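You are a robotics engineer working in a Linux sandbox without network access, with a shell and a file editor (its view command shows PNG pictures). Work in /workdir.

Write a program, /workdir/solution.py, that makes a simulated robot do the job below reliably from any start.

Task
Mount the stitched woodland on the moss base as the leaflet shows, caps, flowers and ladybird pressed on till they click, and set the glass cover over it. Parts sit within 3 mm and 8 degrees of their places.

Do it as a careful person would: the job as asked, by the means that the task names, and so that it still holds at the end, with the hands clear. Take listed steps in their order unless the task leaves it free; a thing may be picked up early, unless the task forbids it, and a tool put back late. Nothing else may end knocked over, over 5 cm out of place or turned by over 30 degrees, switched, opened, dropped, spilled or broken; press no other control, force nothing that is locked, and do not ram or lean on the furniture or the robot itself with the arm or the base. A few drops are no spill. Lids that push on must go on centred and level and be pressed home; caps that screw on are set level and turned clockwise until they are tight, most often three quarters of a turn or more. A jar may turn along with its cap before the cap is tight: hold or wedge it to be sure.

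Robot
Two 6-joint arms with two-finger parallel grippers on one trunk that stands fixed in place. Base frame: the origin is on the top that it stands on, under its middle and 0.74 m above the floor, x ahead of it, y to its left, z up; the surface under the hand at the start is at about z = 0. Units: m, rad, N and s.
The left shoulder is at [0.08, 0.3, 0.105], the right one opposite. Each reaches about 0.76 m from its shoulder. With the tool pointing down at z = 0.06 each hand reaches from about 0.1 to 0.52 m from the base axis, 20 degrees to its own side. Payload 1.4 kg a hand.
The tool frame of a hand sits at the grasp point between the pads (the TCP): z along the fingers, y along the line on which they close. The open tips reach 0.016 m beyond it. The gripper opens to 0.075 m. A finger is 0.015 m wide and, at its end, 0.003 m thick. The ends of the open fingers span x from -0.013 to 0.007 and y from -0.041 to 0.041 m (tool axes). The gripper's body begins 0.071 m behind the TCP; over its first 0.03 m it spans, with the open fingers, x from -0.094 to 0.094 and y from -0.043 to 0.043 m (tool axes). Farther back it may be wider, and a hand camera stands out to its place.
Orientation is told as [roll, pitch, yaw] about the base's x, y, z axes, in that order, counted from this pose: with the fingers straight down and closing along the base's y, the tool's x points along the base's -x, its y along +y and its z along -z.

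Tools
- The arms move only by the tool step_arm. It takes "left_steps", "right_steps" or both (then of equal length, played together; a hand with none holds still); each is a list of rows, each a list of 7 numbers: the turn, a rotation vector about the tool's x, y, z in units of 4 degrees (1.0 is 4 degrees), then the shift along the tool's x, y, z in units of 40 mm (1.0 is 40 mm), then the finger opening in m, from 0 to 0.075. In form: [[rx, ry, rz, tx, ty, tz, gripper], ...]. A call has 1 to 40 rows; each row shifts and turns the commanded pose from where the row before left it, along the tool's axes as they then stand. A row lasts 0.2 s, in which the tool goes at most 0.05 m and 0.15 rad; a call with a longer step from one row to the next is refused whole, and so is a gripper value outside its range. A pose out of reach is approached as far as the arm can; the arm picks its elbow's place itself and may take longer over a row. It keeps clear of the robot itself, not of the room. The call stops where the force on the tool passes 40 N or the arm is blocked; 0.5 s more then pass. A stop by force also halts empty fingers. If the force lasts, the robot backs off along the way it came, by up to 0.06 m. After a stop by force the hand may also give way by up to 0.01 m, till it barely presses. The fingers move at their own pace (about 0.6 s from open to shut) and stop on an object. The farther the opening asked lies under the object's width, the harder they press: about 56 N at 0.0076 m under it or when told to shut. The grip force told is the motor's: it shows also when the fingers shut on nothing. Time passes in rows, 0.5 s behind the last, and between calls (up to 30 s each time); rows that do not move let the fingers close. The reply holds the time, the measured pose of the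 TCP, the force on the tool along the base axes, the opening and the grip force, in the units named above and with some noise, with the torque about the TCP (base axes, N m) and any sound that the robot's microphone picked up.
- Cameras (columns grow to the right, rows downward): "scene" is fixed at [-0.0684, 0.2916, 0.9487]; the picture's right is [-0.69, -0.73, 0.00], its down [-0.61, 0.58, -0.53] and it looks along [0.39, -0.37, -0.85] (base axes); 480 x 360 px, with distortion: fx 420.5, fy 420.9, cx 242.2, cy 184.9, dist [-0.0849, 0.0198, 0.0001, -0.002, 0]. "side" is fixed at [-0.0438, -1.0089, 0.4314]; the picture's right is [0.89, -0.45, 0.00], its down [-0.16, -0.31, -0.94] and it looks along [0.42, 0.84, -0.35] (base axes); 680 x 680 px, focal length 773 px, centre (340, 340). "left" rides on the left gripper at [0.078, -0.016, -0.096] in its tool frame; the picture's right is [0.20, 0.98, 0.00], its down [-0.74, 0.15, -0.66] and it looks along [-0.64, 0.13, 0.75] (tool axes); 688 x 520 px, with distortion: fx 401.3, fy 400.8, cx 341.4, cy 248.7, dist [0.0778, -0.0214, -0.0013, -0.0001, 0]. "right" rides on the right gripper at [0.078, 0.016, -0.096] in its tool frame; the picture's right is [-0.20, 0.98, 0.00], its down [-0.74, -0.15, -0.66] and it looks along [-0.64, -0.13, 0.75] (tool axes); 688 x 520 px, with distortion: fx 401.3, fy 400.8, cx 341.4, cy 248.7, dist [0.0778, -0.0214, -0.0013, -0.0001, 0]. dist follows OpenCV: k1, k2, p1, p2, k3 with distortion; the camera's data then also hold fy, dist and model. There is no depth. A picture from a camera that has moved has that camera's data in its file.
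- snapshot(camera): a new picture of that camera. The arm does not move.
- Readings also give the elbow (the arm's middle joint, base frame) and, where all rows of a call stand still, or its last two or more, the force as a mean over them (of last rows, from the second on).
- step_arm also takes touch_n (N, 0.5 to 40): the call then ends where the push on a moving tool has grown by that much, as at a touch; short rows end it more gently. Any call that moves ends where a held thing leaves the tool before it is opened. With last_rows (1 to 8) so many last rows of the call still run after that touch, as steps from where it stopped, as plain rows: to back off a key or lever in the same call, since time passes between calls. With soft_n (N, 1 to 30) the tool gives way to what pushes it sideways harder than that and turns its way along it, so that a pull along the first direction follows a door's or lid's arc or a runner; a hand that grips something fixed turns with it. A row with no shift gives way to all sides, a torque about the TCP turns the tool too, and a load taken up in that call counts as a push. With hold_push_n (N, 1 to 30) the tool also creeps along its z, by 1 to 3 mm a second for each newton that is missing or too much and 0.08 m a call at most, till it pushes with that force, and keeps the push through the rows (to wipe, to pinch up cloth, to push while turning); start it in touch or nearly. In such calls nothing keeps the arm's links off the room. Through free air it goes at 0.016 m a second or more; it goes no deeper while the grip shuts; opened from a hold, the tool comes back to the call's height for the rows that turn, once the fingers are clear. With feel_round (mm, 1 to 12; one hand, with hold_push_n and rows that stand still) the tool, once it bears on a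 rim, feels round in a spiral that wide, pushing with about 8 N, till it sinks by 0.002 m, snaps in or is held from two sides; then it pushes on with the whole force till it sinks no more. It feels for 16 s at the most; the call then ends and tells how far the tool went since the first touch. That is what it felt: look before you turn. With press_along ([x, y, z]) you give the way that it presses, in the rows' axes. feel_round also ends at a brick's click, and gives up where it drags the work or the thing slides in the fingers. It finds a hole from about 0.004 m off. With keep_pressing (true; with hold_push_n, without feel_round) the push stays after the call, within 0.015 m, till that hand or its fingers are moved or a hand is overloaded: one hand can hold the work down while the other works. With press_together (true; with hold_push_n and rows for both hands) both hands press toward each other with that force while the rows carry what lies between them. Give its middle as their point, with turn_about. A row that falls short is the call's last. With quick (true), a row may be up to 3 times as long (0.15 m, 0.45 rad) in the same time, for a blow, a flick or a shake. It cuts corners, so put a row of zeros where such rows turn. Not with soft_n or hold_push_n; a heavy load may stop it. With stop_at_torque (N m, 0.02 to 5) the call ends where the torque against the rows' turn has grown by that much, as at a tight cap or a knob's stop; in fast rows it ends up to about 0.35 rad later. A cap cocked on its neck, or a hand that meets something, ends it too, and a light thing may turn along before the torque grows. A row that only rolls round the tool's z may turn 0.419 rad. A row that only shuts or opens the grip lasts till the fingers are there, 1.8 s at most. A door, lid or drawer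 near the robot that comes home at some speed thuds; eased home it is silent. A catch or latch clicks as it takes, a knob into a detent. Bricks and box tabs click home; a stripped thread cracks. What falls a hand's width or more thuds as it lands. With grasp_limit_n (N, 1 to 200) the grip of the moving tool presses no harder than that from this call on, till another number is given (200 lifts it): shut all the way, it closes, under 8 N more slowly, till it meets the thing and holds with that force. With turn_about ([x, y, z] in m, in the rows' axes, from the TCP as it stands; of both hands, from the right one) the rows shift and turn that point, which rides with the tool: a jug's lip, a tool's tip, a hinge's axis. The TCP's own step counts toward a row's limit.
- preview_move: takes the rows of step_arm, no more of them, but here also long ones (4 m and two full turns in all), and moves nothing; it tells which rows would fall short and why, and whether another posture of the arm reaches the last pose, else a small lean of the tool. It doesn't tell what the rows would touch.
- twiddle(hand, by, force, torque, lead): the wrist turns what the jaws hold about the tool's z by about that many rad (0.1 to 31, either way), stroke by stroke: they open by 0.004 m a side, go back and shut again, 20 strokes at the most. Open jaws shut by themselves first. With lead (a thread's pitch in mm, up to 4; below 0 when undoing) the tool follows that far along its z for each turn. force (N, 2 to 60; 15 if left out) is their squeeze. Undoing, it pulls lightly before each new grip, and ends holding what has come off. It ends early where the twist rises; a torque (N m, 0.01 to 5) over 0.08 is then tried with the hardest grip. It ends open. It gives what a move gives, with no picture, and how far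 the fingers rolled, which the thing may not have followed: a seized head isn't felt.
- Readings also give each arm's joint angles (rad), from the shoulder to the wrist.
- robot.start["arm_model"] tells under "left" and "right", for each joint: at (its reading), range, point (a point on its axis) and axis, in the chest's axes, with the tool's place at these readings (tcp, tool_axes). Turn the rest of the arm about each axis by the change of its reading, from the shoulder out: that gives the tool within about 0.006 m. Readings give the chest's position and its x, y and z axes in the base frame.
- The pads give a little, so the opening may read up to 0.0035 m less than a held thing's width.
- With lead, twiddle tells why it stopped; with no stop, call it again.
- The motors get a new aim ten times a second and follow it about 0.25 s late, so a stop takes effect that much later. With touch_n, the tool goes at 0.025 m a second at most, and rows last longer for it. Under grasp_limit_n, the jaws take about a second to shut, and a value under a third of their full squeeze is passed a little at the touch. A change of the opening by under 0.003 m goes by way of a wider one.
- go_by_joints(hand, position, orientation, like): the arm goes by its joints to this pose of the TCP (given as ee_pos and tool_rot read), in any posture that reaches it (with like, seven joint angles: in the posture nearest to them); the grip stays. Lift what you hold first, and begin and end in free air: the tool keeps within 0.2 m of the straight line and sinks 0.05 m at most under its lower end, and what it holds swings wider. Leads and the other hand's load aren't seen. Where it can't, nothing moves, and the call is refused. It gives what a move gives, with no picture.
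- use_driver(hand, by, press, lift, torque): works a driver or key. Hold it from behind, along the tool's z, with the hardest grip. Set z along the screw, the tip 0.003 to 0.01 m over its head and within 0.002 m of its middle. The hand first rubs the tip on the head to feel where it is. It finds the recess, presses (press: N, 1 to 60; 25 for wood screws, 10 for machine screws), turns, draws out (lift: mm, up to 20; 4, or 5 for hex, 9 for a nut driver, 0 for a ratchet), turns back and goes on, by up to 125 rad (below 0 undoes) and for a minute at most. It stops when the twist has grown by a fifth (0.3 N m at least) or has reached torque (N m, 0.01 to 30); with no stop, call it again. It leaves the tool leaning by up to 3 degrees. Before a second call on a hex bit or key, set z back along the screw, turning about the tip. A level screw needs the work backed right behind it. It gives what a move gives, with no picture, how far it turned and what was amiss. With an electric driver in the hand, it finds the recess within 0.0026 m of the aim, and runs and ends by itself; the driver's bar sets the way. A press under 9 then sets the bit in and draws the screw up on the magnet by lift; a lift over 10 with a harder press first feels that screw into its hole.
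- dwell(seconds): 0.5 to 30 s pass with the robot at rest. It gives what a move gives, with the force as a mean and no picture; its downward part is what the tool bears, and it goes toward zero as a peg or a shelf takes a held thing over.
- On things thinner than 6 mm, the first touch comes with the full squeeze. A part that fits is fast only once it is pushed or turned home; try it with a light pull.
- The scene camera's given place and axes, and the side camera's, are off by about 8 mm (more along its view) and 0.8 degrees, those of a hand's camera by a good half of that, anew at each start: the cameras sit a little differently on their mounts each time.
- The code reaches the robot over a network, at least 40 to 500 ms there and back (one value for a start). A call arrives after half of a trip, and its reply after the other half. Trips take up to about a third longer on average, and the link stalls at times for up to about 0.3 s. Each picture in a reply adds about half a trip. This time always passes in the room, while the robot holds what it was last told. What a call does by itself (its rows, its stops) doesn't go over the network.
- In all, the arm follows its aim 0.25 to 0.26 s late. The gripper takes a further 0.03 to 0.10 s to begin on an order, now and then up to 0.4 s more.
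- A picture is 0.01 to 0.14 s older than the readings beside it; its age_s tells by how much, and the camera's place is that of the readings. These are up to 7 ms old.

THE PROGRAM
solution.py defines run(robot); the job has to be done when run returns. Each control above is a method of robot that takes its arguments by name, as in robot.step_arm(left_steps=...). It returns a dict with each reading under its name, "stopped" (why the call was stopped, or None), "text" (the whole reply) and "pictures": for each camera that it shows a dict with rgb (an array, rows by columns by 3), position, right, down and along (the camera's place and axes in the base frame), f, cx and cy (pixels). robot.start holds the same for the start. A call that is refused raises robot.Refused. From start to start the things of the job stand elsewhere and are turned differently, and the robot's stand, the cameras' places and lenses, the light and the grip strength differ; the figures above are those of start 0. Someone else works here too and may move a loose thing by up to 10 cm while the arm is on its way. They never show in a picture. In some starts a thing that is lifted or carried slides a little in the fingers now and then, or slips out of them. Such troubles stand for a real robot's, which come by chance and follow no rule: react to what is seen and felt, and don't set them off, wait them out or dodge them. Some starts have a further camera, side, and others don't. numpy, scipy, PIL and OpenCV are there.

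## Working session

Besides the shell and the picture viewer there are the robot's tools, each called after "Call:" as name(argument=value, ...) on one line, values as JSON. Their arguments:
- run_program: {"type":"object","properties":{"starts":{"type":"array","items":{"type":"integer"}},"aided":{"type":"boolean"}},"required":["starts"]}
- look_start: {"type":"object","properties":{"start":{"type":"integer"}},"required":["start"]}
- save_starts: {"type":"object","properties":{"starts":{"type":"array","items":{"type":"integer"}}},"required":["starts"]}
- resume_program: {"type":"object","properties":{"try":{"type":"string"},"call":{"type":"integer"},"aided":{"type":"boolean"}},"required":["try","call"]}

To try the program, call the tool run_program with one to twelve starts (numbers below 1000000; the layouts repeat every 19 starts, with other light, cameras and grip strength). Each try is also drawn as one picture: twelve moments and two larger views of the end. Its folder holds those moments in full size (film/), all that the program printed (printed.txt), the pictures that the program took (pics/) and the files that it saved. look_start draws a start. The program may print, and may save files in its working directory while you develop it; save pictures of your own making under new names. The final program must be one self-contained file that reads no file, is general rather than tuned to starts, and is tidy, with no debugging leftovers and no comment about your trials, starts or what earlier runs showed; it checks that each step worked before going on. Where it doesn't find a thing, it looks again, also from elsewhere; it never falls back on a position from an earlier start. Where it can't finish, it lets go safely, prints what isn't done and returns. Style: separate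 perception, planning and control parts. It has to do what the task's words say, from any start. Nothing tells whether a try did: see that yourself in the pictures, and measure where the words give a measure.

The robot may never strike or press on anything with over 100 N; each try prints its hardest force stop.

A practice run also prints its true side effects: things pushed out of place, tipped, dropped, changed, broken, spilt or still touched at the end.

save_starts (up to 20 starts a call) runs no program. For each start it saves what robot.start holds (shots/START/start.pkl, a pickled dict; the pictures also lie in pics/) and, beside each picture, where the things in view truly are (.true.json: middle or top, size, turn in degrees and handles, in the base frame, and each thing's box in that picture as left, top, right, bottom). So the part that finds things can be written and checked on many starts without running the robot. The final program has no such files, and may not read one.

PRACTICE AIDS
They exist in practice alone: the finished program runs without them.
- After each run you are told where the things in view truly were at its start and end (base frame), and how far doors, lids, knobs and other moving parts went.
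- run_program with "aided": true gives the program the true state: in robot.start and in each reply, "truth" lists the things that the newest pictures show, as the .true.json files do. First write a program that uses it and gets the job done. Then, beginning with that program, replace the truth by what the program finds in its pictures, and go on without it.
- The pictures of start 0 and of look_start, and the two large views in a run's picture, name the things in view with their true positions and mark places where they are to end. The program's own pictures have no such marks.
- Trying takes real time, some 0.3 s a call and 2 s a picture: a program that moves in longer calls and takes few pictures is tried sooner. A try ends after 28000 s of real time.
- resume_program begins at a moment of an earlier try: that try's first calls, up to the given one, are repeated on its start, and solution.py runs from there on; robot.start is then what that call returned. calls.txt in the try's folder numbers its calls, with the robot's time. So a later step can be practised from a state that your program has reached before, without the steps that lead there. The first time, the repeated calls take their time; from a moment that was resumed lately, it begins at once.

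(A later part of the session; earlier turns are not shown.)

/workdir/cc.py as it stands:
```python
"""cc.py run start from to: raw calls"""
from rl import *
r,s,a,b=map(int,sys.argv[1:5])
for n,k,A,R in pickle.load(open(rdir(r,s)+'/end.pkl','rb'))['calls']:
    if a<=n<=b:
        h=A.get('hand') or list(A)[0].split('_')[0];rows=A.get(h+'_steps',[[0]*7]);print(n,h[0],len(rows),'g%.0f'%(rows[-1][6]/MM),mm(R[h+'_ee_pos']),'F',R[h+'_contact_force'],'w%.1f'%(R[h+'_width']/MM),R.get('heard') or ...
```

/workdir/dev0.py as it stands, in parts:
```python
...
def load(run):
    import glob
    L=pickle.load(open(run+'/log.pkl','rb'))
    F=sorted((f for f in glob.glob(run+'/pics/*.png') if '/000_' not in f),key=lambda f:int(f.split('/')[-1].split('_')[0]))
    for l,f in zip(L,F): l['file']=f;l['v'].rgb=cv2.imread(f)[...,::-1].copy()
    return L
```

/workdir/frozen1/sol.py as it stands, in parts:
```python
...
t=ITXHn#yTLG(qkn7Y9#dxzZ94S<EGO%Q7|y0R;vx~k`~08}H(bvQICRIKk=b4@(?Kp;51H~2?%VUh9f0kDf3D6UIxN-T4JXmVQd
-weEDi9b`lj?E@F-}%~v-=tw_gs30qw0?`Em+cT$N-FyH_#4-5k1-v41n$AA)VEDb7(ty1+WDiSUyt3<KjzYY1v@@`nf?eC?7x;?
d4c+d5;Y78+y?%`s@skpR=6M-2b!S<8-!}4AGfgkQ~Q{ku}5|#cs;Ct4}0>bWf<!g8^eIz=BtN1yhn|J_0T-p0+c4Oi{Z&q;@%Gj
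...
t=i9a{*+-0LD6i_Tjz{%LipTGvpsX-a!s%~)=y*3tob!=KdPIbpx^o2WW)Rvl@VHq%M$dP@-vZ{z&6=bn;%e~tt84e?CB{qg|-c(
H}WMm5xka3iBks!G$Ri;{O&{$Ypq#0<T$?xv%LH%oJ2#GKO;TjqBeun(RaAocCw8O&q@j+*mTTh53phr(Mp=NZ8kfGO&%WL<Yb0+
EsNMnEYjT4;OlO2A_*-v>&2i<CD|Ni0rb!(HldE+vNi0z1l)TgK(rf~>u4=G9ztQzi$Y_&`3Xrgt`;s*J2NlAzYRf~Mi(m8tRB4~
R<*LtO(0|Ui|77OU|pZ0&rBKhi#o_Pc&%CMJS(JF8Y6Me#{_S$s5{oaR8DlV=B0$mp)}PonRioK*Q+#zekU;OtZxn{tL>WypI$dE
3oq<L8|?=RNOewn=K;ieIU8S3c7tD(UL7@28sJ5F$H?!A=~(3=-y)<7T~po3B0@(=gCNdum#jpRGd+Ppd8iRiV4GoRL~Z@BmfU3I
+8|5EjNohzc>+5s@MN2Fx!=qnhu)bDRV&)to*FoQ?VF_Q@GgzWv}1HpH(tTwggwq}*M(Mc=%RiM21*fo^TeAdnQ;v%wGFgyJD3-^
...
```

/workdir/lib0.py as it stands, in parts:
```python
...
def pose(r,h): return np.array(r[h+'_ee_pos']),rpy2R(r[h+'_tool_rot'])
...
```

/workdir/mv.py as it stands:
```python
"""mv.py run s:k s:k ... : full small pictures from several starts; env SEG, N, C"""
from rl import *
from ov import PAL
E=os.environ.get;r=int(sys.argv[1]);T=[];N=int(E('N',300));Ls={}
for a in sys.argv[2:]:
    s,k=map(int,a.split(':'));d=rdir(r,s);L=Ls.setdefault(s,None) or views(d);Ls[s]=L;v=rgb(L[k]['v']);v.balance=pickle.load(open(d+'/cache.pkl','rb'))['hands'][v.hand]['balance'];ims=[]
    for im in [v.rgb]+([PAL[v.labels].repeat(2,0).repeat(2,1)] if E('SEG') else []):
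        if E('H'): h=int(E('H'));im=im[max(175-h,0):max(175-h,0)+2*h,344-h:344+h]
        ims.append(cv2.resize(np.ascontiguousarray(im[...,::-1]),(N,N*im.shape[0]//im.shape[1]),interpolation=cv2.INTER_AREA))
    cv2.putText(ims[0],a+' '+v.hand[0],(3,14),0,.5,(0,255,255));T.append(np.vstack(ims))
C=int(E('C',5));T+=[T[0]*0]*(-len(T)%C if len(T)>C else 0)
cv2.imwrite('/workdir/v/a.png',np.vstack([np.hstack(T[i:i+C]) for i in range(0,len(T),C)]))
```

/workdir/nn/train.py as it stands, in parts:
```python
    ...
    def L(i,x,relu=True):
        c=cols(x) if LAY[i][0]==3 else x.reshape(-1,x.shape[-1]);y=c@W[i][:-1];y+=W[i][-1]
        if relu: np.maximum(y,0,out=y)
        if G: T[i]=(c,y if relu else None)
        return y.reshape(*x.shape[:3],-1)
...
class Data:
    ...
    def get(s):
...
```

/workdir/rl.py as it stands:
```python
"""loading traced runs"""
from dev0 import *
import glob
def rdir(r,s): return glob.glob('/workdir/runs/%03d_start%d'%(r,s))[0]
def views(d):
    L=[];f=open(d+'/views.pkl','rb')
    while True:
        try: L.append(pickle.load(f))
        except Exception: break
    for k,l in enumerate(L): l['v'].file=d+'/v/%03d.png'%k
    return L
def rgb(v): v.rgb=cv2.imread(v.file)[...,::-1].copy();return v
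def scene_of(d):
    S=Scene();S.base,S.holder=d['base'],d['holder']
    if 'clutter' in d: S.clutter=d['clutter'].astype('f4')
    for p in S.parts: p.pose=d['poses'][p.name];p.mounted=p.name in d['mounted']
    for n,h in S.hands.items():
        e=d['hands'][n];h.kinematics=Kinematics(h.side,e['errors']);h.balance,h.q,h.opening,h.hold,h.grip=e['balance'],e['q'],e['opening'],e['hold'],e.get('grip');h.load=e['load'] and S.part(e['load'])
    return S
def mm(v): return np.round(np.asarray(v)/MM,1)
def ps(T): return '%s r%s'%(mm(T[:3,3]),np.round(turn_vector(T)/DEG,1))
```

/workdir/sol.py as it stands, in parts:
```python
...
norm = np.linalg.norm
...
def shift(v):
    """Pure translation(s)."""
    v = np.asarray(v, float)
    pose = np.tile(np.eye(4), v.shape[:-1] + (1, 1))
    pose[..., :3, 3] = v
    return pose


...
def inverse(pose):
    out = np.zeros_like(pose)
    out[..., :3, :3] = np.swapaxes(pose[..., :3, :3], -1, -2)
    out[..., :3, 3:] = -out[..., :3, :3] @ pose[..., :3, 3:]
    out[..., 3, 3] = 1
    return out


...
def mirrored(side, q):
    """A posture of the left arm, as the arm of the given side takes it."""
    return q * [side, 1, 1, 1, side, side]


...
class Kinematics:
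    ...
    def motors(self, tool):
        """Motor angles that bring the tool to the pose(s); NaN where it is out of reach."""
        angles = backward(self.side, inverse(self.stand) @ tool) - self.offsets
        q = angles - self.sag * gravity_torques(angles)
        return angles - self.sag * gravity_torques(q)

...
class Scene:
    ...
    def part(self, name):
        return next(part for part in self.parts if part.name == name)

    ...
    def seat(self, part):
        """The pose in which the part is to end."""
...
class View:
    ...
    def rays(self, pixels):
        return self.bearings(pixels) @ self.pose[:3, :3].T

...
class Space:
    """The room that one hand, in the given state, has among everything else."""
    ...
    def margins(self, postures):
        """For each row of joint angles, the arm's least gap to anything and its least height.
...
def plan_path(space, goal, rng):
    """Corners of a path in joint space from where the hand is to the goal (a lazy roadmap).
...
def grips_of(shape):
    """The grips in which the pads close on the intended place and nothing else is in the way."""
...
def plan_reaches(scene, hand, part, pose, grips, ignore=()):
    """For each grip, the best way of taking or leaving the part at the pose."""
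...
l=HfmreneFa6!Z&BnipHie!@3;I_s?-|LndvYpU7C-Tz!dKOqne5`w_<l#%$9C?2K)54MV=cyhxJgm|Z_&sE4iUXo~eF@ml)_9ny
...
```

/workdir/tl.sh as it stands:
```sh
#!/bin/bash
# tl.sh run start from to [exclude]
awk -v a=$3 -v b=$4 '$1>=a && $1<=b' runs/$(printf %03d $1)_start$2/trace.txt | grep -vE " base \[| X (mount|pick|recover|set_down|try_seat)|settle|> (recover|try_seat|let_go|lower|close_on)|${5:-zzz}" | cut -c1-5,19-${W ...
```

View /workdir/v/a.png

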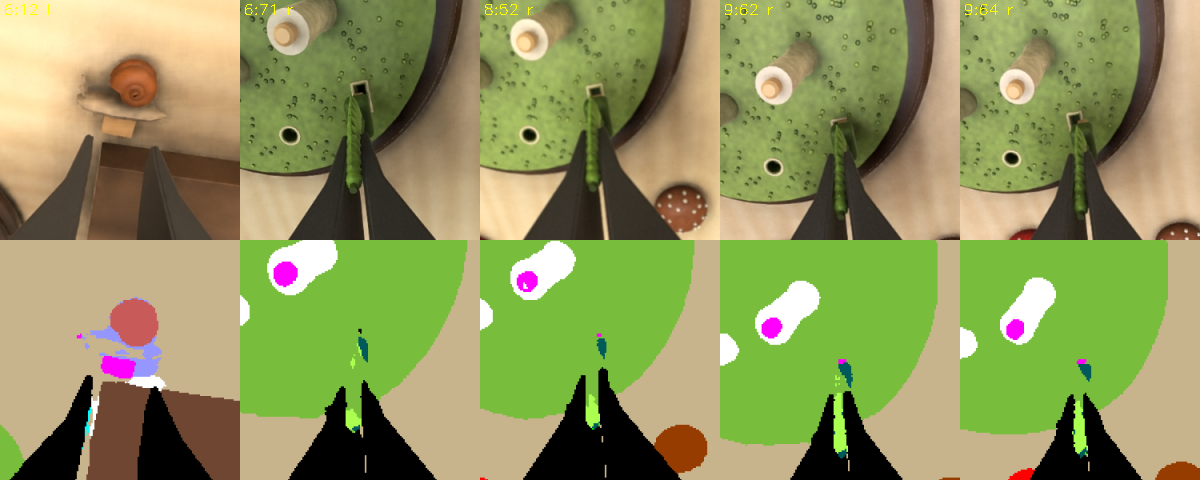

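```bash
cd /workdir && cat nn/chain3.sh nn/lab3.py; sed -n 1,200p nn/train.py | cut -c1-220; ls nn/ nn/d* | head -30; df -h . | tail -1
```

```text
cd /workdir
export SOLDIR=/workdir/frozen3 OMP_NUM_THREADS=1 OPENBLAS_NUM_THREADS=1
for s in 13 0 2 9 10 11 18 6; do THR=2.5 timeout 1500 python3 nn/lab3.py nn/real5.u8 17 $s; cp v/lab.png v/lab17_$s.png; done
for s in 16 5 1 3 4 6 7 12 14 17; do THR=10 timeout 1500 python3 nn/lab3.py nn/real5.u8 16 $s 90; cp v/lab.png v/lab16_$s.png; done
echo labelled
"""python3 nn/lab3.py OUT run start [maxn] : self-label a traced, aided run"""
import sys;sys.path.insert(0,'/workdir/nn')
from label import *
from rl import *
from tt import true_base
fixed=np.array([[.06,s*.3,z,.045] for s in(1,-1) for z in(.03,.07,.11,.15)]+[[-.32*max(z-.06,0),0,z,.042] for z in np.arange(.02,.5,.03)])
KIT=make_kit()
def poses_of(t,sh,W,n=24):
    out=[]
    for az in np.arange(n if t['tilt']>1 else 1)*2*np.pi/n:
        R=turn_z(az)@turn_y(t['tilt']*DEG);c=R@turn_z(np.arange(360)*DEG);R=c[abs(wrap(heading(c)-t['yaw']*DEG)).argmin()]
        if abs(wrap(heading(R)-t['yaw']*DEG))<.1 or sh.is_round: out.append(W@shift(t['centre'])@R@shift(-sh.middle))
    return np.array(out)
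def hits(v,sh,P):
    pr=[(m,c.mean(0)+.33*np.ptp(c,axis=0)*w) for m,c in sh.pieces for w in (X,-X,Y,-Y,Z,-Z,0*Z)];m,p=(np.array(c) for c in zip(*pr));s=v.material_at(v.project(apply(P,p)))
    return (s==m).sum(1)+np.isin(s,m).sum(1)*.5+(s>4).sum(1)*.5+(s==4).sum(1)*.4
def keep_list(L,thr):
    K=[];seen={}
    for k,l in enumerate(L):
        if not os.path.exists(l['v'].file): continue
        a=cv2.imread(l['v'].file,cv2.IMREAD_REDUCED_COLOR_4)[:75].astype(np.int16);P=seen.setdefault(l['v'].hand,[])
        if all(abs(a-p).mean()>thr for p in P[-25:]): P.append(a);K.append(k)
    return K
def label(l,v,W,moss,sy):
    S=scene_of(l['state']);T=l['truth'];B=true_base(T);S.holder=label.holder;S.base=W@B if B is not None else label.base;label.base=S.base
    for n,h in S.hands.items(): h.kinematics=label.kin[n]
    own=S.hands[v.hand];oh=S.other(own);own.q=v.q;v.pose=own.tool@own.kinematics.mount
    RDo=ball_depth(v,placed(own.tool,hand_balls(own.side,v.opening)[:-1]),.002);ob=replace(oh,load=None).balls(oh.q);nl=sum(map(len,LINK_BALLS))
    RDh=np.minimum(RDo,ball_depth(v,ob[:-nl],.007));RDl=ball_depth(v,np.vstack([ob[-nl:],fixed,placed(own.kinematics.frames(v.q)[0],LINK_BALLS[0])]),.012);RD=np.minimum(RDh,RDl)
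    matched=p=match_moss(v,S.base,moss);A=np.eye(4) if p is None else v.pose@inverse(p);S.base=A@S.base
    net=v.labels.repeat(2,0).repeat(2,1);v.doubt=.05;items=[];unsure=[];lost=np.zeros((520,688),bool);cand=[]
    for t in T:
        ps_=[p for p in KIT if abs(t['size'][2]-p.shape.height)<.0007 and abs(t['size'][0]-np.ptp(p.shape.corners[:,0]))<.0035]
        if ps_:
            Wt=A@W if norm(apply(W,np.array(t['centre']))-S.base[:3,3])<.14 else W
            c=[(p,poses_of(t,p.shape,Wt)) for p in ps_];c=[(p,P,hits(v,p.shape,P)) for p,P in c if len(P)]
            if c:
                p,P,h=max(c,key=lambda c:c[2].max()-(0 if S.part(c[0].name).pose is None else 20*min(norm(S.part(c[0].name).middle-t['centre']),.1)));cand.append((p,P[h.argmax()],t))
    for p in S.parts:
        if p.pose is not None and p.shape.kind in('ladybird','flower') and not any(c[0].shape.kind==p.shape.kind and (c[0].name==p.name or norm(c[1][:3,3]-p.pose[:3,3])<.02) for c in cand):
            hd=[h for h in S.hands.values() if h.load is p];G=[hd[0].tool@hd[0].hold,hd[0].tool@inverse(hd[0].grip.pose)] if hd else [p.pose,shift([*p.middle[:2],.018*(S.outside_holder(p.middle)<0)])]
            cand.append((p,max(G,key=lambda g:agreement(p.shape,[v],fit_pose(p.shape,[v],g,np.array([2,2,2,4,4,4]),reaches=(5,3,1.5)))+.1*(g is G[1])),None))
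    known=set()
    for p,g,t in cand:
        sh=p.shape
        if not v.contains(v.project(apply(g,sh.corners)),-20).any(): continue
        if sh.kind=='cover' and t['tilt']==0 and abs(t['centre'][2]-.109)<.0005:
            ring=apply(g,turn_z(np.arange(240)*np.pi/120)[:,:3,0]*COVER_RADIUS+Z*RING_HEIGHT);ring=ring[(unit(ring-g[:3,3])*unit(v.eye-ring)).sum(1)>0];F=cv2.GaussianBlur(v.rgb[...,0].astype('f4')-v.rgb[...,2],(0,0),1.5)
            ds=[np.array([a,b,0])*.5*MM for a in range(-3,4) for b in range(-3,4)];ring=ring[v.contains(v.project(ring),4)]
            dd=max(ds,key=lambda d:sample(F,v.project(ring+d)[None]).mean()-norm(d)/MM*.7) if len(ring)>8 else 0*Z
            items.append((sh,shift(dd)@g));unsure+=[(sh,g,3)]*int(matched is None);continue
        if sh.kind=='cover': f=fit_pose(sh,[v],g,np.array([3,3,2,.5+t['tilt'],.5+t['tilt'],1]),reaches=(5,3,2));items.append((sh,f));unsure+=[(sh,f,1.5)]*int(agreement(sh,[v],f)<.33);continue
        r=1.5+min(t['tilt'],40)/8 if t else 4
        f=fit_pose(sh,[v],g,np.array([2,2,2,r,r,r]),reaches=(5,3,1.5));a=agreement(sh,[v],f);f2=gfit(sh,[v],f,np.array([1,1,1,r/2,r/2,r/2]),reaches=(1.2,.8));g2=gscore(sh,[v],f2)
        if a>.5 or (a>.3 and g2>.6) or (a>.25 and g2>.45 and sh.kind in('flower','ladybird')): items.append((sh,f2));known.add(p.name)
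        elif t and (t['tilt']<8 or a>.25): items.append((sh,f2 if a>.15 else g));unsure.append((*items[-1],1 if a>.25 else 2.5))
        else: lost|=hull(v,apply(g,sh.middle)+unit(np.random.normal(size=(150,3)))*(norm(sh.corners-sh.middle,axis=1).max()+.004))
    g=ground(v,S,sy,None,W);P,D=paint_parts(v,S,items);f=g['f'];L=np.full_like(net,BG);free=RD>8
    L[er(g['base'],3)&(free|(net==3))&~((net==4)&di(~free,25)&(g['gb']<.15))]=3;L[er(g['hold'],4)&(net==2)]=2;L[g['open']&er(net==1,1)]=1
    b=cv2.GaussianBlur(f,(0,0),1.3)+6;dark=(f.max(-1)<80)&(abs(np.log(b[...,0]/b[...,1])-.06)<.16)&(abs(np.log(b[...,1]/b[...,2])-.08)<.17);L[(RDh<9)&(net==4)&(dark|(RDo<9)|er(net==4,4))&(L!=3)]=4
    m=(P>0);amb=RDh<D+.01;ok=m&(~amb|(net==P)|(net!=4)&~dark);L[m&~ok&~((net==4)&dark)]=IGN;L[ok]=P[ok];L[ok&(net==4)&dark]=IGN
    L[di(m,2)&(RDl<cv2.erode(D,np.ones((5,5))))&(net!=L)]=IGN
    for sh,pose,w in unsure:
        k=int(w*MM*400/norm(apply(pose,sh.middle)-v.eye)+1.5);z=di(hull(v,apply(pose,sh.corners)),k);K=cv2.getStructuringElement(2,(2*k+1,)*2)
        L[z&(cv2.dilate(P,K)!=cv2.erode(P,K))&(L!=4)]=IGN
    L[lost&(L!=4)]=IGN
    for name,ms in(('ladybird',(20,17)),('blue flower',(23,)),('white flower',(22,))):
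        if name not in known: L[di(er(np.isin(net,ms)&~di(m,3),1),9)&~m&(g['x']<.62)&(g['x']>0)&(g['y']<.2)&(g['y']>-.82)]=IGN
    return L
if __name__=='__main__':
    d=rdir(int(sys.argv[2]),int(sys.argv[3]));L=views(d);K=keep_list(L,float(os.environ.get('THR',9)));print(len(K),'of',len(L),flush=True)
    K=[k for k in K if ('survey' not in L[k]['tag'] or k%5==0) and all(t['tilt']<3 for t in L[k]['truth'] if t['name']=='moss base')]
    if len(sys.argv)>4 and len(K)>int(sys.argv[4]): K=[K[i] for i in np.linspace(0,len(K)-1,int(sys.argv[4])).astype(int)]
    end=L[-1]['state'];first=next(l for l in L if l['state']['base'] is not None);B0=next(true_base(l['truth']) for l in L[L.index(first)::-1]+L if true_base(l['truth']) is not None)
    W=first['state']['base']@inverse(B0);label.base=first['state']['base'];label.holder=end['holder'];label.kin={n:h.kinematics for n,h in scene_of(end).hands.items()}
    moss=pickle.load(open(d+'/cache.pkl' if os.path.exists(d+'/cache.pkl') else 'cache/%s.pkl'%sys.argv[3],'rb'))['moss']
    import json,glob;ts=[t for l in L for t in l['truth'] if t['name']=='tall toadstool stalk'][0];sy=ts['centre'][1]
    out=open(sys.argv[1],'ab');show=[]
    for i,k in enumerate(K):
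        l=L[k];v=rgb(l['v']);v.rgb=np.clip(v.rgb*end['hands'][v.hand]['balance']+.5,0,255).astype(np.uint8);v.balance=np.ones(3,'f4');v.__dict__.pop('segments',None)
        lab=label(l,v,W,moss,sy);out.write(np.dstack([v.rgb,lab]).tobytes())
        if i%max(len(K)//12,1)==0: show+=[v.rgb[:330,100:580,::-1],PAL[lab][:330,100:580,::-1]]
        v.rgb=v.F=None;v.__dict__.pop('segments',None)
    mont(show[:24],'v/lab.png',6,.62)
"""python3 nn/train.py OUT STEPS LR INIT|- real files(name:weight)..."""
import sys;sys.path.insert(0,'/workdir')
from dev0 import *
from numpy.lib.stride_tricks import sliding_window_view as swv
import ctypes;ctypes.CDLL('libc.so.6').mallopt(-3,1<<30);ctypes.CDLL('libc.so.6').mallopt(-1,1<<30)
rng=np.random.default_rng();f32=np.float32;N=96;K=24
LAY=[(3,12,24),(1,96,32),(3,32,32),(1,128,48),(3,48,48),(1,192,40),(3,40,40),(1,40,48),(3,48,32),(3,32,24),(3,24,32),(3,48,48),(3,40,40),(3,48,48),(3,32,32),(1,32,K)]
ORDER=[0,1,2,3,4,11,5,6,12,7,13,8,14,9,10,15]
LUT=(np.log(np.arange(256)+16.)-4.8).astype(f32);MIX=np.array([[.6,.6,.6],[3,-3,0],[0,3,-3]],f32)
def prep(rgb): return cv2.transform(cv2.LUT(rgb,LUT),MIX)
def cols(x):
    n,h,w,c=x.shape;p=np.zeros((n,h+2,w+2,c),f32);p[:,1:-1,1:-1]=x
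    return swv(p,(3,3,c),(1,2,3)).reshape(-1,9*c)
def s2d(x): n,h,w,c=x.shape;return x.reshape(n,h//2,2,w//2,2*c).swapaxes(2,3).reshape(n,h//2,w//2,4*c)
def d2s(x): n,h,w,c=x.shape;return x.reshape(n,h,w,2,c//2).swapaxes(2,3).reshape(n,2*h,2*w,c//4)
def up(x): return x.repeat(2,2).repeat(2,1)
def dn(g): g=g[:,::2]+g[:,1::2];return g[:,:,::2]+g[:,:,1::2]
def net(W,x,G=None):
    T={}
    def L(i,x,relu=True):
        c=cols(x) if LAY[i][0]==3 else x.reshape(-1,x.shape[-1]);y=c@W[i][:-1];y+=W[i][-1]
        if relu: np.maximum(y,0,out=y)
        if G: T[i]=(c,y if relu else None)
        return y.reshape(*x.shape[:3],-1)
    def B(i,g):
        c,y=T[i];s=g.shape;g=g.reshape(-1,s[-1])
        if y is not None: g=g*(y>0)
        G[i][:-1]+=c.T@g;G[i][-1]+=np.ones(len(g),f32)@g;k,ci,co=LAY[i]
        if i: return (g@W[i][:-1].T if k==1 else cols(g.reshape(s))@W[i][:-1].reshape(9,ci,co)[::-1].swapaxes(1,2).reshape(-1,ci)).reshape(*s[:3],-1)
    R=lambda i,x:x+L(i,x);RB=lambda i,g:g+B(i,g)
    a=L(0,s2d(x));b=R(2,L(1,s2d(a)));c=R(11,R(4,L(3,s2d(b))));d=R(12,R(6,L(5,s2d(c))))
    out=L(15,L(10,a+up(L(9,R(14,b+up(L(8,R(13,c+up(L(7,d))))))))),False)
    def back(g):
        ga=B(10,B(15,g));gb=RB(14,B(9,dn(ga)));gc=RB(13,B(8,dn(gb)));gd=B(7,dn(gc))
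        gc+=d2s(B(5,RB(6,RB(12,gd))));gb+=d2s(B(3,RB(4,RB(11,gc))));ga+=d2s(B(1,RB(2,gb)));B(0,ga)
    return out,back
HARD=np.zeros((256,K),f32);HARD[:K]=np.eye(K)/4
def grad(out,lab):
    z=np.ascontiguousarray(out.reshape(-1,K).T);z-=z.max(0);np.maximum(z,-30,out=z);p=np.exp(z,out=z);p/=p.sum(0)
    l=s2d(lab[...,None]).reshape(-1,4).T;i=np.arange(p.shape[1]);g=p*((l!=255).sum(0)*.25).astype(f32);loss=0
    for r in l:
        k=r<K;g[r[k],i[k]]-=.25;loss-=np.log(p[r[k],i[k]]).sum()/4
    for code,S in((24,[0,1,2,3,4]),(25,[0,4])):
        w=((l==code).sum(0)*.25).astype(f32);g[S]-=p[S]*(w/p[S].sum(0))
    pl=((l>4)&(l<K)).any(0);g*=np.maximum(np.where(pl,f32(1),f32(.4)),np.minimum(20*p[5:].sum(0),1))
    return np.ascontiguousarray(g.T).reshape(out.shape),loss/len(i)
class Data:
    def __init__(s,files):
        s.R=[np.memmap(f.split(':')[0],np.uint8,'r').reshape(-1,520,688,4) for f in files];w=np.array([float(f.split(':')[1]) for f in files]);s.w=w/w.sum();s.info={}
        s.S=[(a[1],cv2.imdecode(a[2],0)) for a in pickle.load(open('/workdir/nn/sprites.pkl','rb'))]
    def get(s):
        U=rng.uniform;r=rng.choice(len(s.R),p=s.w);k=rng.integers(len(s.R[r]));R=np.asarray(s.R[r][k])
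        if (r,k) not in s.info:
            q=R[::4,::4];t=q[(q[...,3]==1)&(q[...,0]>=q[...,1])][:,:3];t=np.median(t,0) if len(t)>50 else np.array([180,153,117.])
            if t[0]>250: t=np.maximum(t,t[2]*np.array([1.45,1.27,1]))
            s.info[r,k]=(t/[225,188,140],[rng.permutation(np.argwhere(q[...,3]==c))[:12]*4 for c in np.unique(q[...,3]) if 4<c<K for _ in range({8:5,16:2,6:2,5:2,9:2}.get(c,1))])
        gain,spots=s.info[r,k];real=len(spots) and U()<.68;n=N if U()<.6 else int(N*U(.7,1.4))
        for _ in range(3):
            y,x=rng.choice(spots[rng.integers(len(spots))])-n//2+rng.integers(-30,30,2) if real else (rng.integers(-20,540-n),rng.integers(-20,708-n))
            y,x=min(max(y,0),520-n),min(max(x,0),688-n);C=R[y:y+n,x:x+n];l=C[::12,::12,3]
            if real or ((l==4)|(l==255)).mean()<.7 and ((l==1).mean()<.97 or U()<.5): break
        im=C[...,:3].astype(f32);lab=C[...,3].copy()
        if n!=N: im=cv2.resize(im,(N,N));lab=cv2.resize(lab,(N,N),interpolation=cv2.INTER_NEAREST_EXACT)
        sig=U(.3,1.);noise=np.empty((N,N,3),f32);cv2.randn(noise.reshape(N,-1),0,1);noise=cv2.GaussianBlur(noise+noise[...,:1]*f32(U(0,1.5)),(3,3),U(.3,.7));grain=noise*f32(U(0,3.5));gain=gain*np.exp(rng.normal(-.03,.1))
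        def over(rgb,a,shadow):
            nonlocal im
            if shadow:
                sh=cv2.resize(cv2.GaussianBlur(cv2.warpAffine(a,np.array([[.25,0,U(-1,1)-.37],[0,.25,U(-1,1)-.37]]),(N//4,N//4)),(0,0),U(.4,2.5)),(N,N));im*=(1-f32(shadow)*sh)[...,None]
            a=a[...,None];im=im*(1-a)+rgb+grain*a
        if U()<.07:
            rad=U(50,300);an=U(0,7);asp=U(.25,1);yy,xx=np.mgrid[:N,:N].astype(f32)-f32(U(10,86));t=U(0,7)
            u=xx*f32(np.cos(an))+yy*f32(np.sin(an))+f32(rad*np.cos(t));v=(yy*f32(np.cos(an))-xx*f32(np.sin(an)))/f32(asp)+f32(rad*np.sin(t));h=np.hypot(u,v)+.01;d=(h-rad)*h/(np.hypot(u,v/asp)+.01);w=rad/94*1.5
            a=cv2.GaussianBlur(np.clip(w+.5-abs(d),0,1),(0,0),sig);sh=U(.6,1.05)+U(0,.6)*np.exp(-(d/w*1.5)**2)*(.5+.5*np.sin(u/rad*5+an))**2;hz=U(0,.3)
            over(((a*sh)[...,None]*([165,112,30]*gain)*(1-hz)+a[...,None]*hz*170*gain).astype(f32),a,U(0,.4));lab[abs(d)<w]=6
        c=U(15,81,2);sc=np.exp(U(np.log(.7),np.log(3.8)))/3
        for j in range(rng.choice([0,0,0,1] if real else [0,1,1,2,2,3,4])):
            S,Ls=s.S[rng.integers(len(s.S))];h,w=S.shape[:2];z=sc*U(.85,1.15);c=U(10,86,2) if U()<.6 else c+rng.normal(0,50*sc,2)
            M=cv2.getRotationMatrix2D((0,0),U(0,360),z);M[:,2]=c-M[:,:2]@[w/2,h*U(.1,.9)]
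            if z<.8: S=cv2.GaussianBlur(S,(0,0),.35/z)
            P=cv2.GaussianBlur(cv2.warpAffine(S,M,(N,N)).astype(f32),(0,0),sig);M[:,2]-=M[:,:2]@[.25,.25];M[:,:2]/=2;l=cv2.warpAffine(Ls,M,(N,N),flags=cv2.INTER_NEAREST)
            over(P[...,:3]*(1.275*gain).astype(f32),np.ascontiguousarray(P[...,3])/255,U(0,.55) if U()<.7 else 0);lab=np.where(l>0,l,lab)
        if not real and U()<.25:
            F=np.asarray(s.R[0][rng.integers(len(s.R[0]))])[150:350,240:440]
            for j in range(rng.integers(1,3)):
                M=cv2.getRotationMatrix2D((0,0),U(0,360),U(.6,1.3));M[:,2]=c+rng.normal(0,22,2)-M[:,:2]@[100,60];a=cv2.GaussianBlur(cv2.warpAffine((F[...,3]==4).astype(f32),M,(N,N)),(0,0),sig+.3)
                over(cv2.warpAffine(cv2.erode(F[...,:3],None),M,(N,N))*a[...,None],a,U(0,.4));lab[a>.5]=4
        if U()<.3 and im.mean()>50: im=im*cv2.resize(np.exp(-U(0,.6)-U(0,.5)*rng.random((3,3,1))).astype(f32)**np.array([U(.9,1.05),U(.9,1),U(1,1.2)],f32),(N,N),interpolation=cv2.INTER_CUBIC)
        if U()<.25: im=cv2.GaussianBlur(im,(0,0),U(.4,1.))
        m=np.eye(3)+(np.eye(3)-1/3)*rng.normal(0,.05);m=m*np.exp(rng.normal(0,.11)+rng.normal(0,.018,3))[:,None]
        im=cv2.transform(im,np.c_[m,np.full(3,rng.normal(0,4))])+noise[::-1]*f32(max(U(-2,3),0));im=np.clip(im,0,255).astype(np.uint8)
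        if U()<.5: im,lab=im[::-1],lab[::-1]
        if U()<.5: im,lab=im[:,::-1],lab[:,::-1]
        if U()<.5: im,lab=im.swapaxes(0,1),lab.T
        return np.ascontiguousarray(im),lab
def ortho(g):
    x=g/(norm(g)+1e-12);t=x.shape[0]>x.shape[1];x=x.T if t else x
    for _ in range(5): a=x@x.T;x=3.4445*x+(-4.775*a+2.0315*a@a)@x
    return x.T if t else x
def grow(W): return W if len(W)==len(LAY) else W[:11]+[rng.normal(0,.002,(k*k*a+1,b)).astype(f32) for k,a,b in LAY[11:15]]+W[11:]
if __name__=='__main__':
    name,steps,lr0,init=sys.argv[1],int(sys.argv[2]),float(sys.argv[3]),sys.argv[4];D=Data(sys.argv[5:])
    W=grow(pickle.load(open(init,'rb'))) if init!='-' else [np.vstack([rng.normal(0,(1.2/(k*k*a))**.5,(k*k*a,b)),np.zeros(b)]).astype(f32) for k,a,b in LAY]
    Mo=[w*0 for w in W];V=[w*0 for w in W];t0=time.time();acc=[]
    for it in range(1,steps+1):
        G=[w*0 for w in W]
        for mb in range(8):
            b=[D.get() for _ in range(2)];out,back=net(W,np.array([prep(x[0]) for x in b]),G);g,l=grad(out,np.array([x[1] for x in b]));back(g);acc.append(l)
        lr=lr0*min(it/100,1,(steps-it+1)/steps/.7);gn=np.sqrt(sum((g*g).sum() for g in G))
        for i,(w,g,m,v) in enumerate(zip(W,G,Mo,V)):
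            g/=gn;m+=.08*(g-m);v+=.01*(g*g-v);u=m/(np.sqrt(v/(1-.99**it))+1e-9)
            if i<len(W)-1: u[:-1]=ortho((.92*m+.08*g)[:-1])*(.25*max(w.shape)**.5)
            else: u*=2
            w[:-1]*=1-lr*.03;w-=lr*u
        if it%250==0 or it==20: print(it,round(time.time()-t0),np.mean(acc).round(4),flush=True);acc=[];pickle.dump(W,open(name,'wb'))
nn/:
chain1.sh
chain2.sh
chain3.log
chain3.sh
edge.py
lab1.py
lab2.py
lab3.py
label.py
pack.py
poses2.pkl
poses2.py
poses2b.py
real1.u8
real2.u8
real3.u8
real4.u8
real5.u8
sprites.pkl
sprites.py
train.py
w1.pkl
w2.pkl
w3.pkl
w4.pkl
w4a.pkl
w5.pkl
w6.log
w6.pkl
/dev/vda        252G   15G   67G  18% /ls: cannot access 'nn/d*': No such file or directory
```

```bash
cd /workdir && python3 - <<'EOF'
s=open('nn/lab3.py').read()
s=s.replace("    if len(sys.argv)>4 and len(K)>","""    if os.environ.get('ONLY'):
        def close(l):
            p=l['v'].eye+.15*l['v'].rays([[340,170]])[0]
            return any(re.search('fern|snail',t['name']) and norm(np.array(t['centre'])-p)<.06 for t in l['truth'])
        K=[k for k in K if close(L[k])==(os.environ['ONLY']=='1')];print(' kept',len(K))
    if len(sys.argv)>4 and len(K)>""")
open('nn/lab3.py','w').write(s)
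EOF
mkdir -p frozen4 && cp sol.py frozen4/ && cat > nn/chain4.sh <<'EOF'
cd /workdir
export SOLDIR=/workdir/frozen4 OMP_NUM_THREADS=1 OPENBLAS_NUM_THREADS=1
for s in 9 8 6 0 2 4 10 11 13 14 15 18; do ONLY=1 THR=2.5 timeout 1500 python3 nn/lab3.py nn/real6.u8 18 $s 40; cp v/lab.png v/lab18_$s.png; done
for s in 9 8 6 0 2 4 10 11 13 14 15 18; do ONLY=0 THR=10 timeout 1500 python3 nn/lab3.py nn/real7.u8 18 $s 60; done
echo labelled
EOF
nohup bash nn/chain4.sh > nn/chain4.log 2>&1 &
head -3 nn/w6.log; grep -h "train.py" -r /tmp/bash_jobs*/*/cmd 2>/dev/null | tail -2; W=160 ./tl.sh 18 9 168 202 "travel|relax|watch_base|seated|> seek|PRINT|> mount"; grep -E "^ +(21[0-9]|22[0-9]|23[0-9]) .*(plan|= F)" runs/018_start9/trace.txt | cut -c1-5,20-100
```

```text
20 5 0.1715
250 50 0.2324
500 97 0.2411
 168 look left #41
 168 measure_load 0.67/0.67 hold [-1. 1. 2.3] r[-0. 4.2 -0.5] T tilt 94
 168 plan tall fern cost 6.0 left 20/16/96 takers
 168 > hand_over left
 172 look right #42
 173 look left #43
 173 measure_load 0.26/0.67 hold [-1. 1. 2.3] r[-0. 4.2 -0.5] T [-92.6 -82.8 139.5] tilt 64
 174 glide miss [-0.3 -19.1 3.3] F[-6.1 -6.6 6.5] w21.6 
 183 glide miss [1.2 0.3 -0.4] F[1.4 -0.7 -2.5] w18.0 
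 183 X close_on Lost the right hand did not get hold of the tall fern
 183 X hand_over Lost the right hand did not get hold of the tall fern
 184 plan tall fern cost 6.0 left 20/16/96 takers
 184 > hand_over left
 189 look right #44
 190 look left #45
 190 measure_load 0.36/0.67 hold [-1. 1. 2.3] r[-0. 4.2 -0.5] T [-23.9 -120.4 91.5] tilt 57
 191 glide miss [1.7 -21.2 1.3] F[-6.4 -5.3 7. ] w22.4 
 200 glide miss [0.8 0.6 -0.1] F[1.5 0. -1.7] w18.0 
 200 X close_on Lost the right hand did not get hold of the tall fern
 200 X hand_over Lost the right hand did not get hold of the tall fern
 201 plan tall fern cost 6.0 left 20/16/96 takers
 201 > hand_over left
 226 plan short fern cost 7.3 left 20/15/90 pick takers
 232   = F[ 2.  -0.6  3.7] w19.6
 234 plan short fern cost 6.0 left 20/16/90 takers
```

```bash
cd /workdir && cat vw.py | cut -c1-260; SEG=1 N=260 C=4 H=200 python3 mv.py 18 9:41 9:42 9:43 9:44
```

```text
"""vw.py run start k... : crops with the refitted load (cyan), resting parts (magenta), sockets (yellow), true centres (red). env SEG=1, H=half size, C=columns, FULL=1"""
from rl import *
from ov import PAL
from tt import true_base
r,s=map(int,sys.argv[1:3]);d=rdir(r,s);L=views(d);T=[];E=os.environ.get
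cache=pickle.load(open(d+'/cache.pkl','rb'))
for k in map(int,sys.argv[3:]):
    l=L[k];v=rgb(l['v']);S=scene_of(l['state'] if l['state']['base'] is not None else cache);h=S.hands[v.hand];v.balance=cache['hands'][v.hand]['balance'];v.pose=h.kinematics.tool(v.q)@h.kinematics.mount
    if re.search('mount|cover',l['tag']):
        b=locate_base(v,S.base,cache['moss'])
        if b is not None: S.move_base(b)
    half=int(E('H',110));c=np.array([344,175.]);N=int(E('N',400));txt=''
    for hh in S.hands.values():
        if hh.load: v.doubt=.1 if hh is h else 8;hh.load.pose,sc=fit_held(hh,[v]);txt='%.2f'%sc
    if E('FULL'): half=344;c=np.array([344,344.])
    z=N/2/half;M=np.array([[z,0,N/2-z*c[0]],[0,z,N/2-z*c[1]]]);ims=[]
    for im in [v.rgb]+([PAL[v.labels].repeat(2,0).repeat(2,1)] if E('SEG') else []):
        a=cv2.warpAffine(np.ascontiguousarray(im[...,::-1]),M,(N,N*520//688 if E('FULL') else N),flags=cv2.INTER_CUBIC if im is v.rgb else 0)
        def dots(P,col,rad=0):
            for p in P: cv2.circle(a,tuple(np.rint(np.clip(p*z+M[:,2],-9,9999)).astype(int)),rad,col,-1)
        for p in S.parts:
            if p.pose is not None and not E('BARE'): dots(outline(v,p.shape,p.pose)[1],(255,0,255) if p in S.resting() else (255,255,0))
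        dots(v.project(apply(S.base,SOCKETS)),(0,255,255),1)
        B=true_base(l['truth'])
        if B is not None: dots(v.project(apply(S.base@inverse(B),np.array([t['centre'] for t in l['truth']]))),(0,0,255),2)
        ims.append(a)
    cv2.putText(ims[0],'%d %s %s %s'%(k,v.hand[0],l['tag'][-14:],txt),(3,14),0,.5,(0,255,255));T.append(np.vstack(ims))
C=int(E('C',4));T+=[T[0]*0]*(-len(T)%C if len(T)>C else 0)
cv2.imwrite('/workdir/v/a.png',np.vstack([np.hstack(T[i:i+C]) for i in range(0,len(T),C)]))
```

View /workdir/v/a.png

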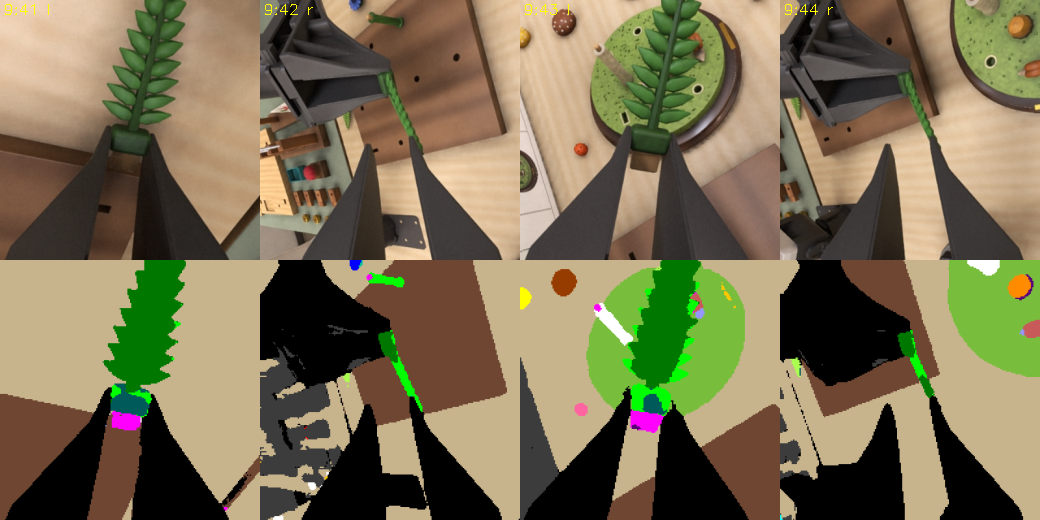

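```bash
cd /workdir && X="relax|watch_base|seated|> seek|PRINT|> mount|look"; W=160 ./tl.sh 18 8 560 600 "$X" | grep -v travel | head -24; echo; W=160 ./tl.sh 18 15 306 319 "$X|travel"; echo;  W=160 ./tl.sh 18 11 140 175 "$X|travel" | uniq -f1 | head -14; echo; W=160 ./tl.sh 18 18 190 200 "$X|travel"
```

```text
 563 = [('cover', '[273.7 -423.4 0.3] r[-0.9 -0.5 -6.1]')]
 563 plan cover cost 3.6 right 27/165/60 pick 
 563 > pick ('right', 'cover', '[273.7 -423.4 0.3] r[-0.9 -0.5 -6.1]')
 565 confirm cover 0.77 [-2.7 -0.7 0.4] r[0.1 -0.2 -1.2]
 569 confirm cover 0.48 [-0.1 0.3 -0.1] r[0. 0. 0.3]
 570 glide miss [-0.5 -0.7 -2.9] F[-2.5 -3. 1. ] w44.6 
 570 move_in dz 0.0
 573 = F[-1.1 -0.8 -0.4] w27.4
 574 glide miss [0.2 -2.4 -3.3] F[0.3 2.7 -8. ] w27.1 
 574 plan cover cost 1.7 right 27/166/60 
 574 > set_cover 
 576 X set_cover NoWay no free way for the right hand
 577 plan cover cost 1.7 right 27/166/60 
 577 > set_cover 
 579 X set_cover NoWay no free way for the right hand
 580 > put_away right
 580 > set_down right
 582 glide miss [0.8 -0.7 7.1] F[-1.8 -1.4 0.1] w27.1 
 585 glide miss [-0.3 0.8 0.2] F[-0.4 3.9 -1.4] w45.2 
 587 confirm cover 0.75 [-3. 1.7 -0.5] r[0. 0.5 -1.3]
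 587 plan cover cost 2.6 right 27/165/-60 pick 
 587 > pick ('right', 'cover', '[358.1 -334.2 1.6] r[1. 0.1 -141.4]')
 589 confirm cover 0.76 [2. -1.8 0.1] r[-0.3 0. -0.4]
 592 confirm cover 0.00 [-0. 0. -0.] r[0. 0. 0.]

 308 glide miss [0. 0.5 -0.7] F[1.9 0.2 -1.8] w28.3 
 309 plan yellow cap cost 3.2 left 34/7/30 pick 
 309 > pick ('left', 'yellow cap', '[39.6 75.1 0.9] r[0.2 0.1 -5.5]')
 313 confirm yellow cap 0.87 [0.2 0.2 -0.8] r[-0. -0. 0.5]
 314 glide miss [-0.2 1.5 7. ] F[5.1 6.4 11.8] w44.8 
 314 move_in dz 0.3
 318 glide miss [-0.4 0.2 -0.2] F[-0.9 -0.9 -1.7] w45.8 
 318 X close_on Lost the left hand did not get hold of the yellow cap

 140 press 13 F[0.9 1. 11.7] w11.2 off [-2.6 -3.5 1.7] 
 142 press 23 F[0. -1.4 20.7] w11.2 off [-5.7 -1.6 -2.9] 
 142 = True
 145 glide miss [0.5 0. -0.4] F[0.7 1.2 -1.7] w31.2 
 146 plan tall fern cost 18.0 left 14/4/-140 pick takers
 146 > pick ('left', 'tall fern', '[584.3 692.5 3.5] r[34.8 112.4 107. ]')
 149 confirm tall fern 0.80 [-2.6 -3.8 -0.6] r[0.1 -0. 0. ]
 150 glide miss [0.5 -0.7 5. ] F[-2.4 -1.4 3. ] w24.4 
 150 move_in dz -1.5
 153 glide miss [1.7 -3. -0.4] F[6.5 4.1 0.1] w26.0 
 153 X close_on Lost the left hand did not get hold of the tall fern
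 165 = [('tall fern', '[592.2 694.6 -2. ] r[33.8 111.9 109.7]')]
 165 plan tall fern cost inf None None 
 165 > clear_way 

 190 plan tall fern cost 14.2 left 20/17/60 pick takers
 190 > pick ('left', 'tall fern', '[121.9 602. 6.3] r[88.4 -33.4 -25. ]')
 193 confirm tall fern 0.80 [-1.9 -3.2 -1.3] r[-0.3 0.4 0.5]
 194 glide miss [-2. -2.7 11.4] F[-1.6 -5.7 14.5] w29.6 
 194 move_in dz 4.8
 199 glide miss [-0.1 0. -0.8] F[2.1 1. -2.3] w31.9 
 199 X close_on Lost the left hand did not get hold of the tall fern
```

```bash
cd /workdir && python3 cc.py 18 15 314 317 | cut -c1-200; python3 cc.py 18 11 150 152 | cut -c1-200; python3 cc.py 18 18 194 198 | cut -c1-200;  python3 cc.py 18 2 345 351 | cut -c1-200; grep -E "^ +193 .*look" runs/018_start18/trace.txt; N=330 C=3 python3 mv.py 18 15:82 11:36 18:$(grep -E "^ +193 .*look" runs/018_start18/trace.txt | sed 's/.*#//'); sed -n 110,160p src/60_paths.py
```

```text
314 l 13 g45 [51.4 77.  19.2] F [5.1, 6.4, 11.8] w44.8  
315 l 4 g45 [51.6 75.2 19.4] F [-0.2, 0.1, 1.5] w45.1  
316 l 1 g0 [51.5 74.7 19.2] F [2.3, 0.5, 2.8] w0.0  
317 l 1 g46 [49.7 79.  20. ] F [1.0, 1.2, 1.6] w45.5  
150 l 11 g25 [574.2 689.4  18.4] F [-2.4, -1.4, 3.0] w24.4  
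151 l 1 g0 [573.4 691.1  17.2] F [-5.7, -4.0, 3.0] w0.0  
152 l 1 g26 [578.6 687.1  19.8] F [1.0, 0.1, 1.0] w26.0  
194 l 13 g30 [ 96.7 574.6  22.4] F [-1.6, -5.7, 14.5] w29.6  
195 l 4 g30 [ 97.5 575.8  22.9] F [-3.7, -2.3, 9.2] w29.6  
196 l 4 g30 [ 97.8 577.   23.3] F [-0.7, -1.7, 4.3] w29.6  
197 l 1 g0 [ 98.7 579.5  24.3] F [-0.6, -0.5, 2.4] w0.0  
198 l 1 g32 [ 99.2 579.4  24.5] F [-1.0, -1.0, 0.7] w31.9  
345 l 13 g24 [ 433.1 -148.1   27.6] F [-1.4, 0.6, 5.4] w24.2  
346 l 4 g24 [ 433.4 -147.7   28.5] F [-2.6, 1.8, 3.1] w24.2  
347 l 4 g24 [ 434.4 -146.9   29. ] F [0.3, -0.3, 0.8] w24.2  
348 l 4 g24 [ 434.6 -147.9   28.9] F [1.9, -3.5, 3.2] w24.2  
349 l 4 g24 [ 434.7 -147.7   28.9] F [2.8, -3.9, 1.8] w24.2  
350 l 1 g0 [ 434.  -147.7   31.9] F [2.4, -1.7, 1.3] w0.0  
351 l 1 g26 [ 433.3 -146.    31. ] F [-1.9, 2.1, -0.4] w26.1  
 193  362.5    32   look left #49
    def passable(a, b, strictness):
        way = np.linspace(a, b, 3 + int(abs(b - a) @ JOINT_LEVERS / 0.02))
        from_ends = norm((way[:, None] - ends) * JOINT_LEVERS, axis=-1)[..., None]
        needed = np.minimum(np.array([TRAVEL_GAP, 0.11]) * (0.4 + 0.6 * strictness),
                            (end_margins + from_ends * [0.2, 0.25] * strictness).min(1))
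        return all(np.all(space.margins(way[k::3]) >= needed[k::3]) for k in (1, 2, 0))

    if passable(*ends, 1.0):
        return [goal]
    for count, spread, strictness in ((40, 0.3, 1.0), (100, 0.5, 0.5), (200, 0.6, 0.1)):
        tools = space.hand.kinematics.tool(ends)
        backed = [shift(Z * up) @ tools @ shift(-Z * back)
                  for up, back in ((0.04, 0), (0.1, 0), (0, 0.03), (0, 0.06), (0, 0.1))]
        raised = [ends - [0, lift, bend, 0, 0, 0]
                  for lift, bend in ((0.15, 0), (0.35, 0), (0, 0.4), (0.3, 0.4))]
        between = ends[0] + (ends[1] - ends[0]) * np.clip(rng.uniform(-0.3, 1.3, (count, 1)), 0, 1)
        scattered = between + rng.normal([0, -0.7, -0.5, 0, 0, 0], 1, (count, 6)) * spread
        if space.hand.bears_weight:
            scattered = space.levelled(np.vstack([between, scattered]))
        nodes = np.vstack([space.postures(np.concatenate(backed)), *raised, scattered])
        nodes = nodes[joint_room(nodes) > JOINT_MARGIN]
        free = space.clearance(nodes) > min(TRAVEL_GAP, end_margins[:, 0].min() + 5 * MM)
        nodes = np.vstack([ends, nodes[free]])
        lengths = norm((nodes[:, None] - nodes) * JOINT_LEVERS, axis=-1) + 0.05
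        checked = set()
        for _ in range(2 * count):
            before = dijkstra(lengths, indices=0, return_predecessors=True)[1]
            if before[1] < 0:
                break
            route = [1]
            while route[0] != 0:
                route.insert(0, before[route[0]])
            for edge in zip(route, route[1:]):
                if edge not in checked and not passable(*nodes[list(edge)], strictness):
                    lengths[edge] = lengths[edge[::-1]] = np.inf
                    break
                checked.add(edge)
            else:
                return list(nodes[route[1:]])
    raise NoWay(f"no free way for the {space.hand.name} hand")


def hidden_share(eyes, targets, balls):
    """For each eye, the share of the target points that the balls hide from it."""
    hidden = np.zeros((len(targets), len(eyes)), bool)
    for row, target in zip(hidden, targets):
        lines, offsets = eyes - target, balls[:, :3] - target
        along = np.clip(unit(lines) @ offsets.T, 0, norm(lines, axis=1)[:, None])
        squares = np.sum(offsets ** 2, 1) - 2 * along * (unit(lines) @ offsets.T) + along ** 2
        row[:] = np.any(squares < (balls[:, 3] + 1.5 * MM) ** 2, 1)
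    return hidden.mean(0)
```

View /workdir/v/a.png

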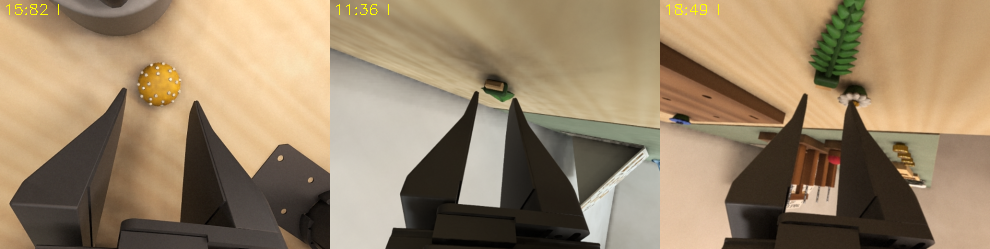

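```bash
cd /workdir && python3 - <<'EOF'
from rl import *
for s in (15,10):
  L=views(rdir(18,s));last={}
  for k,l in enumerate(L):
    for t in l['truth']:
        if re.search('cover|small.*cap|yellow',t['name']):
            c=np.array(t['centre'])
            if t['name'] not in last or norm(c-last[t['name']])>.02 and c[2]<.1 and (s==15 or 'cover' in t['name']): print(s,k,t['name'],c,t['tilt'],t['yaw'],l['tag'][-30:]);last[t['name']]=c
EOF
grep -h "move_in dz" runs/01[678]_start*/trace.txt | awk '$NF!="0.0"{print int($NF+10.5)-10}' | sort -n | uniq -c | tr -s ' \n' ' '; echo
cat > t_cv.py <<'EOF'
from rl import *
d=rdir(18,8);L=views(d);k=next(k for k,l in enumerate(L) if l['n']==569);st=dict(L[k]['state'],clutter=pickle.load(open(d+'/cache.pkl','rb'))['clutter']);S=scene_of(st);S.sought=[]
c=S.part('cover');rng=np.random.default_rng(0);h=S.hands['right'];S.hands['left'].q=mirrored(1,PARKED)
g=[g for g in grips_of(c.shape) if round(np.arctan2(g.pose[2,0],-g.pose[2,2])/DEG)==60][0]
tool=h.tool@inverse(g.retreat);h.load=c;h.grip=g;h.hold=inverse(g.pose);h.opening=.027;h.q=h.kinematics.motors(shift(c.shape.lift)@tool)
r=plan_reaches(S,h,c,S.seat(c),[g])[0];goal=h.kinematics.motors(shift(c.shape.lift)@r.tool);print(h.q.round(2),goal.round(2),S.base[:3,3].round(2))
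sp=Space(S,h);print(sp.margins(np.linspace(h.q,goal,9))[:,0].round(3))
for i in range(3):
    try: print(np.round(plan_path(sp,goal,rng),2))
    except NoWay as e: print(e)
EOF
timeout 250 python3 t_cv.py
```

```text
15 0 glass cover [ 0.405 -0.208  0.091] 0 -5.0 /pick
10 0 glass cover [ 0.44  -0.483  0.091] 0 0.0 /pick
10 14 glass cover [ 0.485 -0.505  0.091] 0 -3.0 /mount/try_seat
 1 -6 3 -4 3 -3 8 -2 26 -1 42 0 28 1 24 2 9 3 6 4 6 5 1 6 1 7 
[-1.26 -0.49  1.92  1.45  1.01  1.91] [ 1.12  0.12  1.36  1.43 -1.01 -1.93] [ 0.34 -0.05  0.03]
[ 0.042 -0.008 -0.051 -0.081 -0.092 -0.08  -0.049 -0.005  0.015]
no free way for the right hand
no free way for the right hand
no free way for the right hand
```

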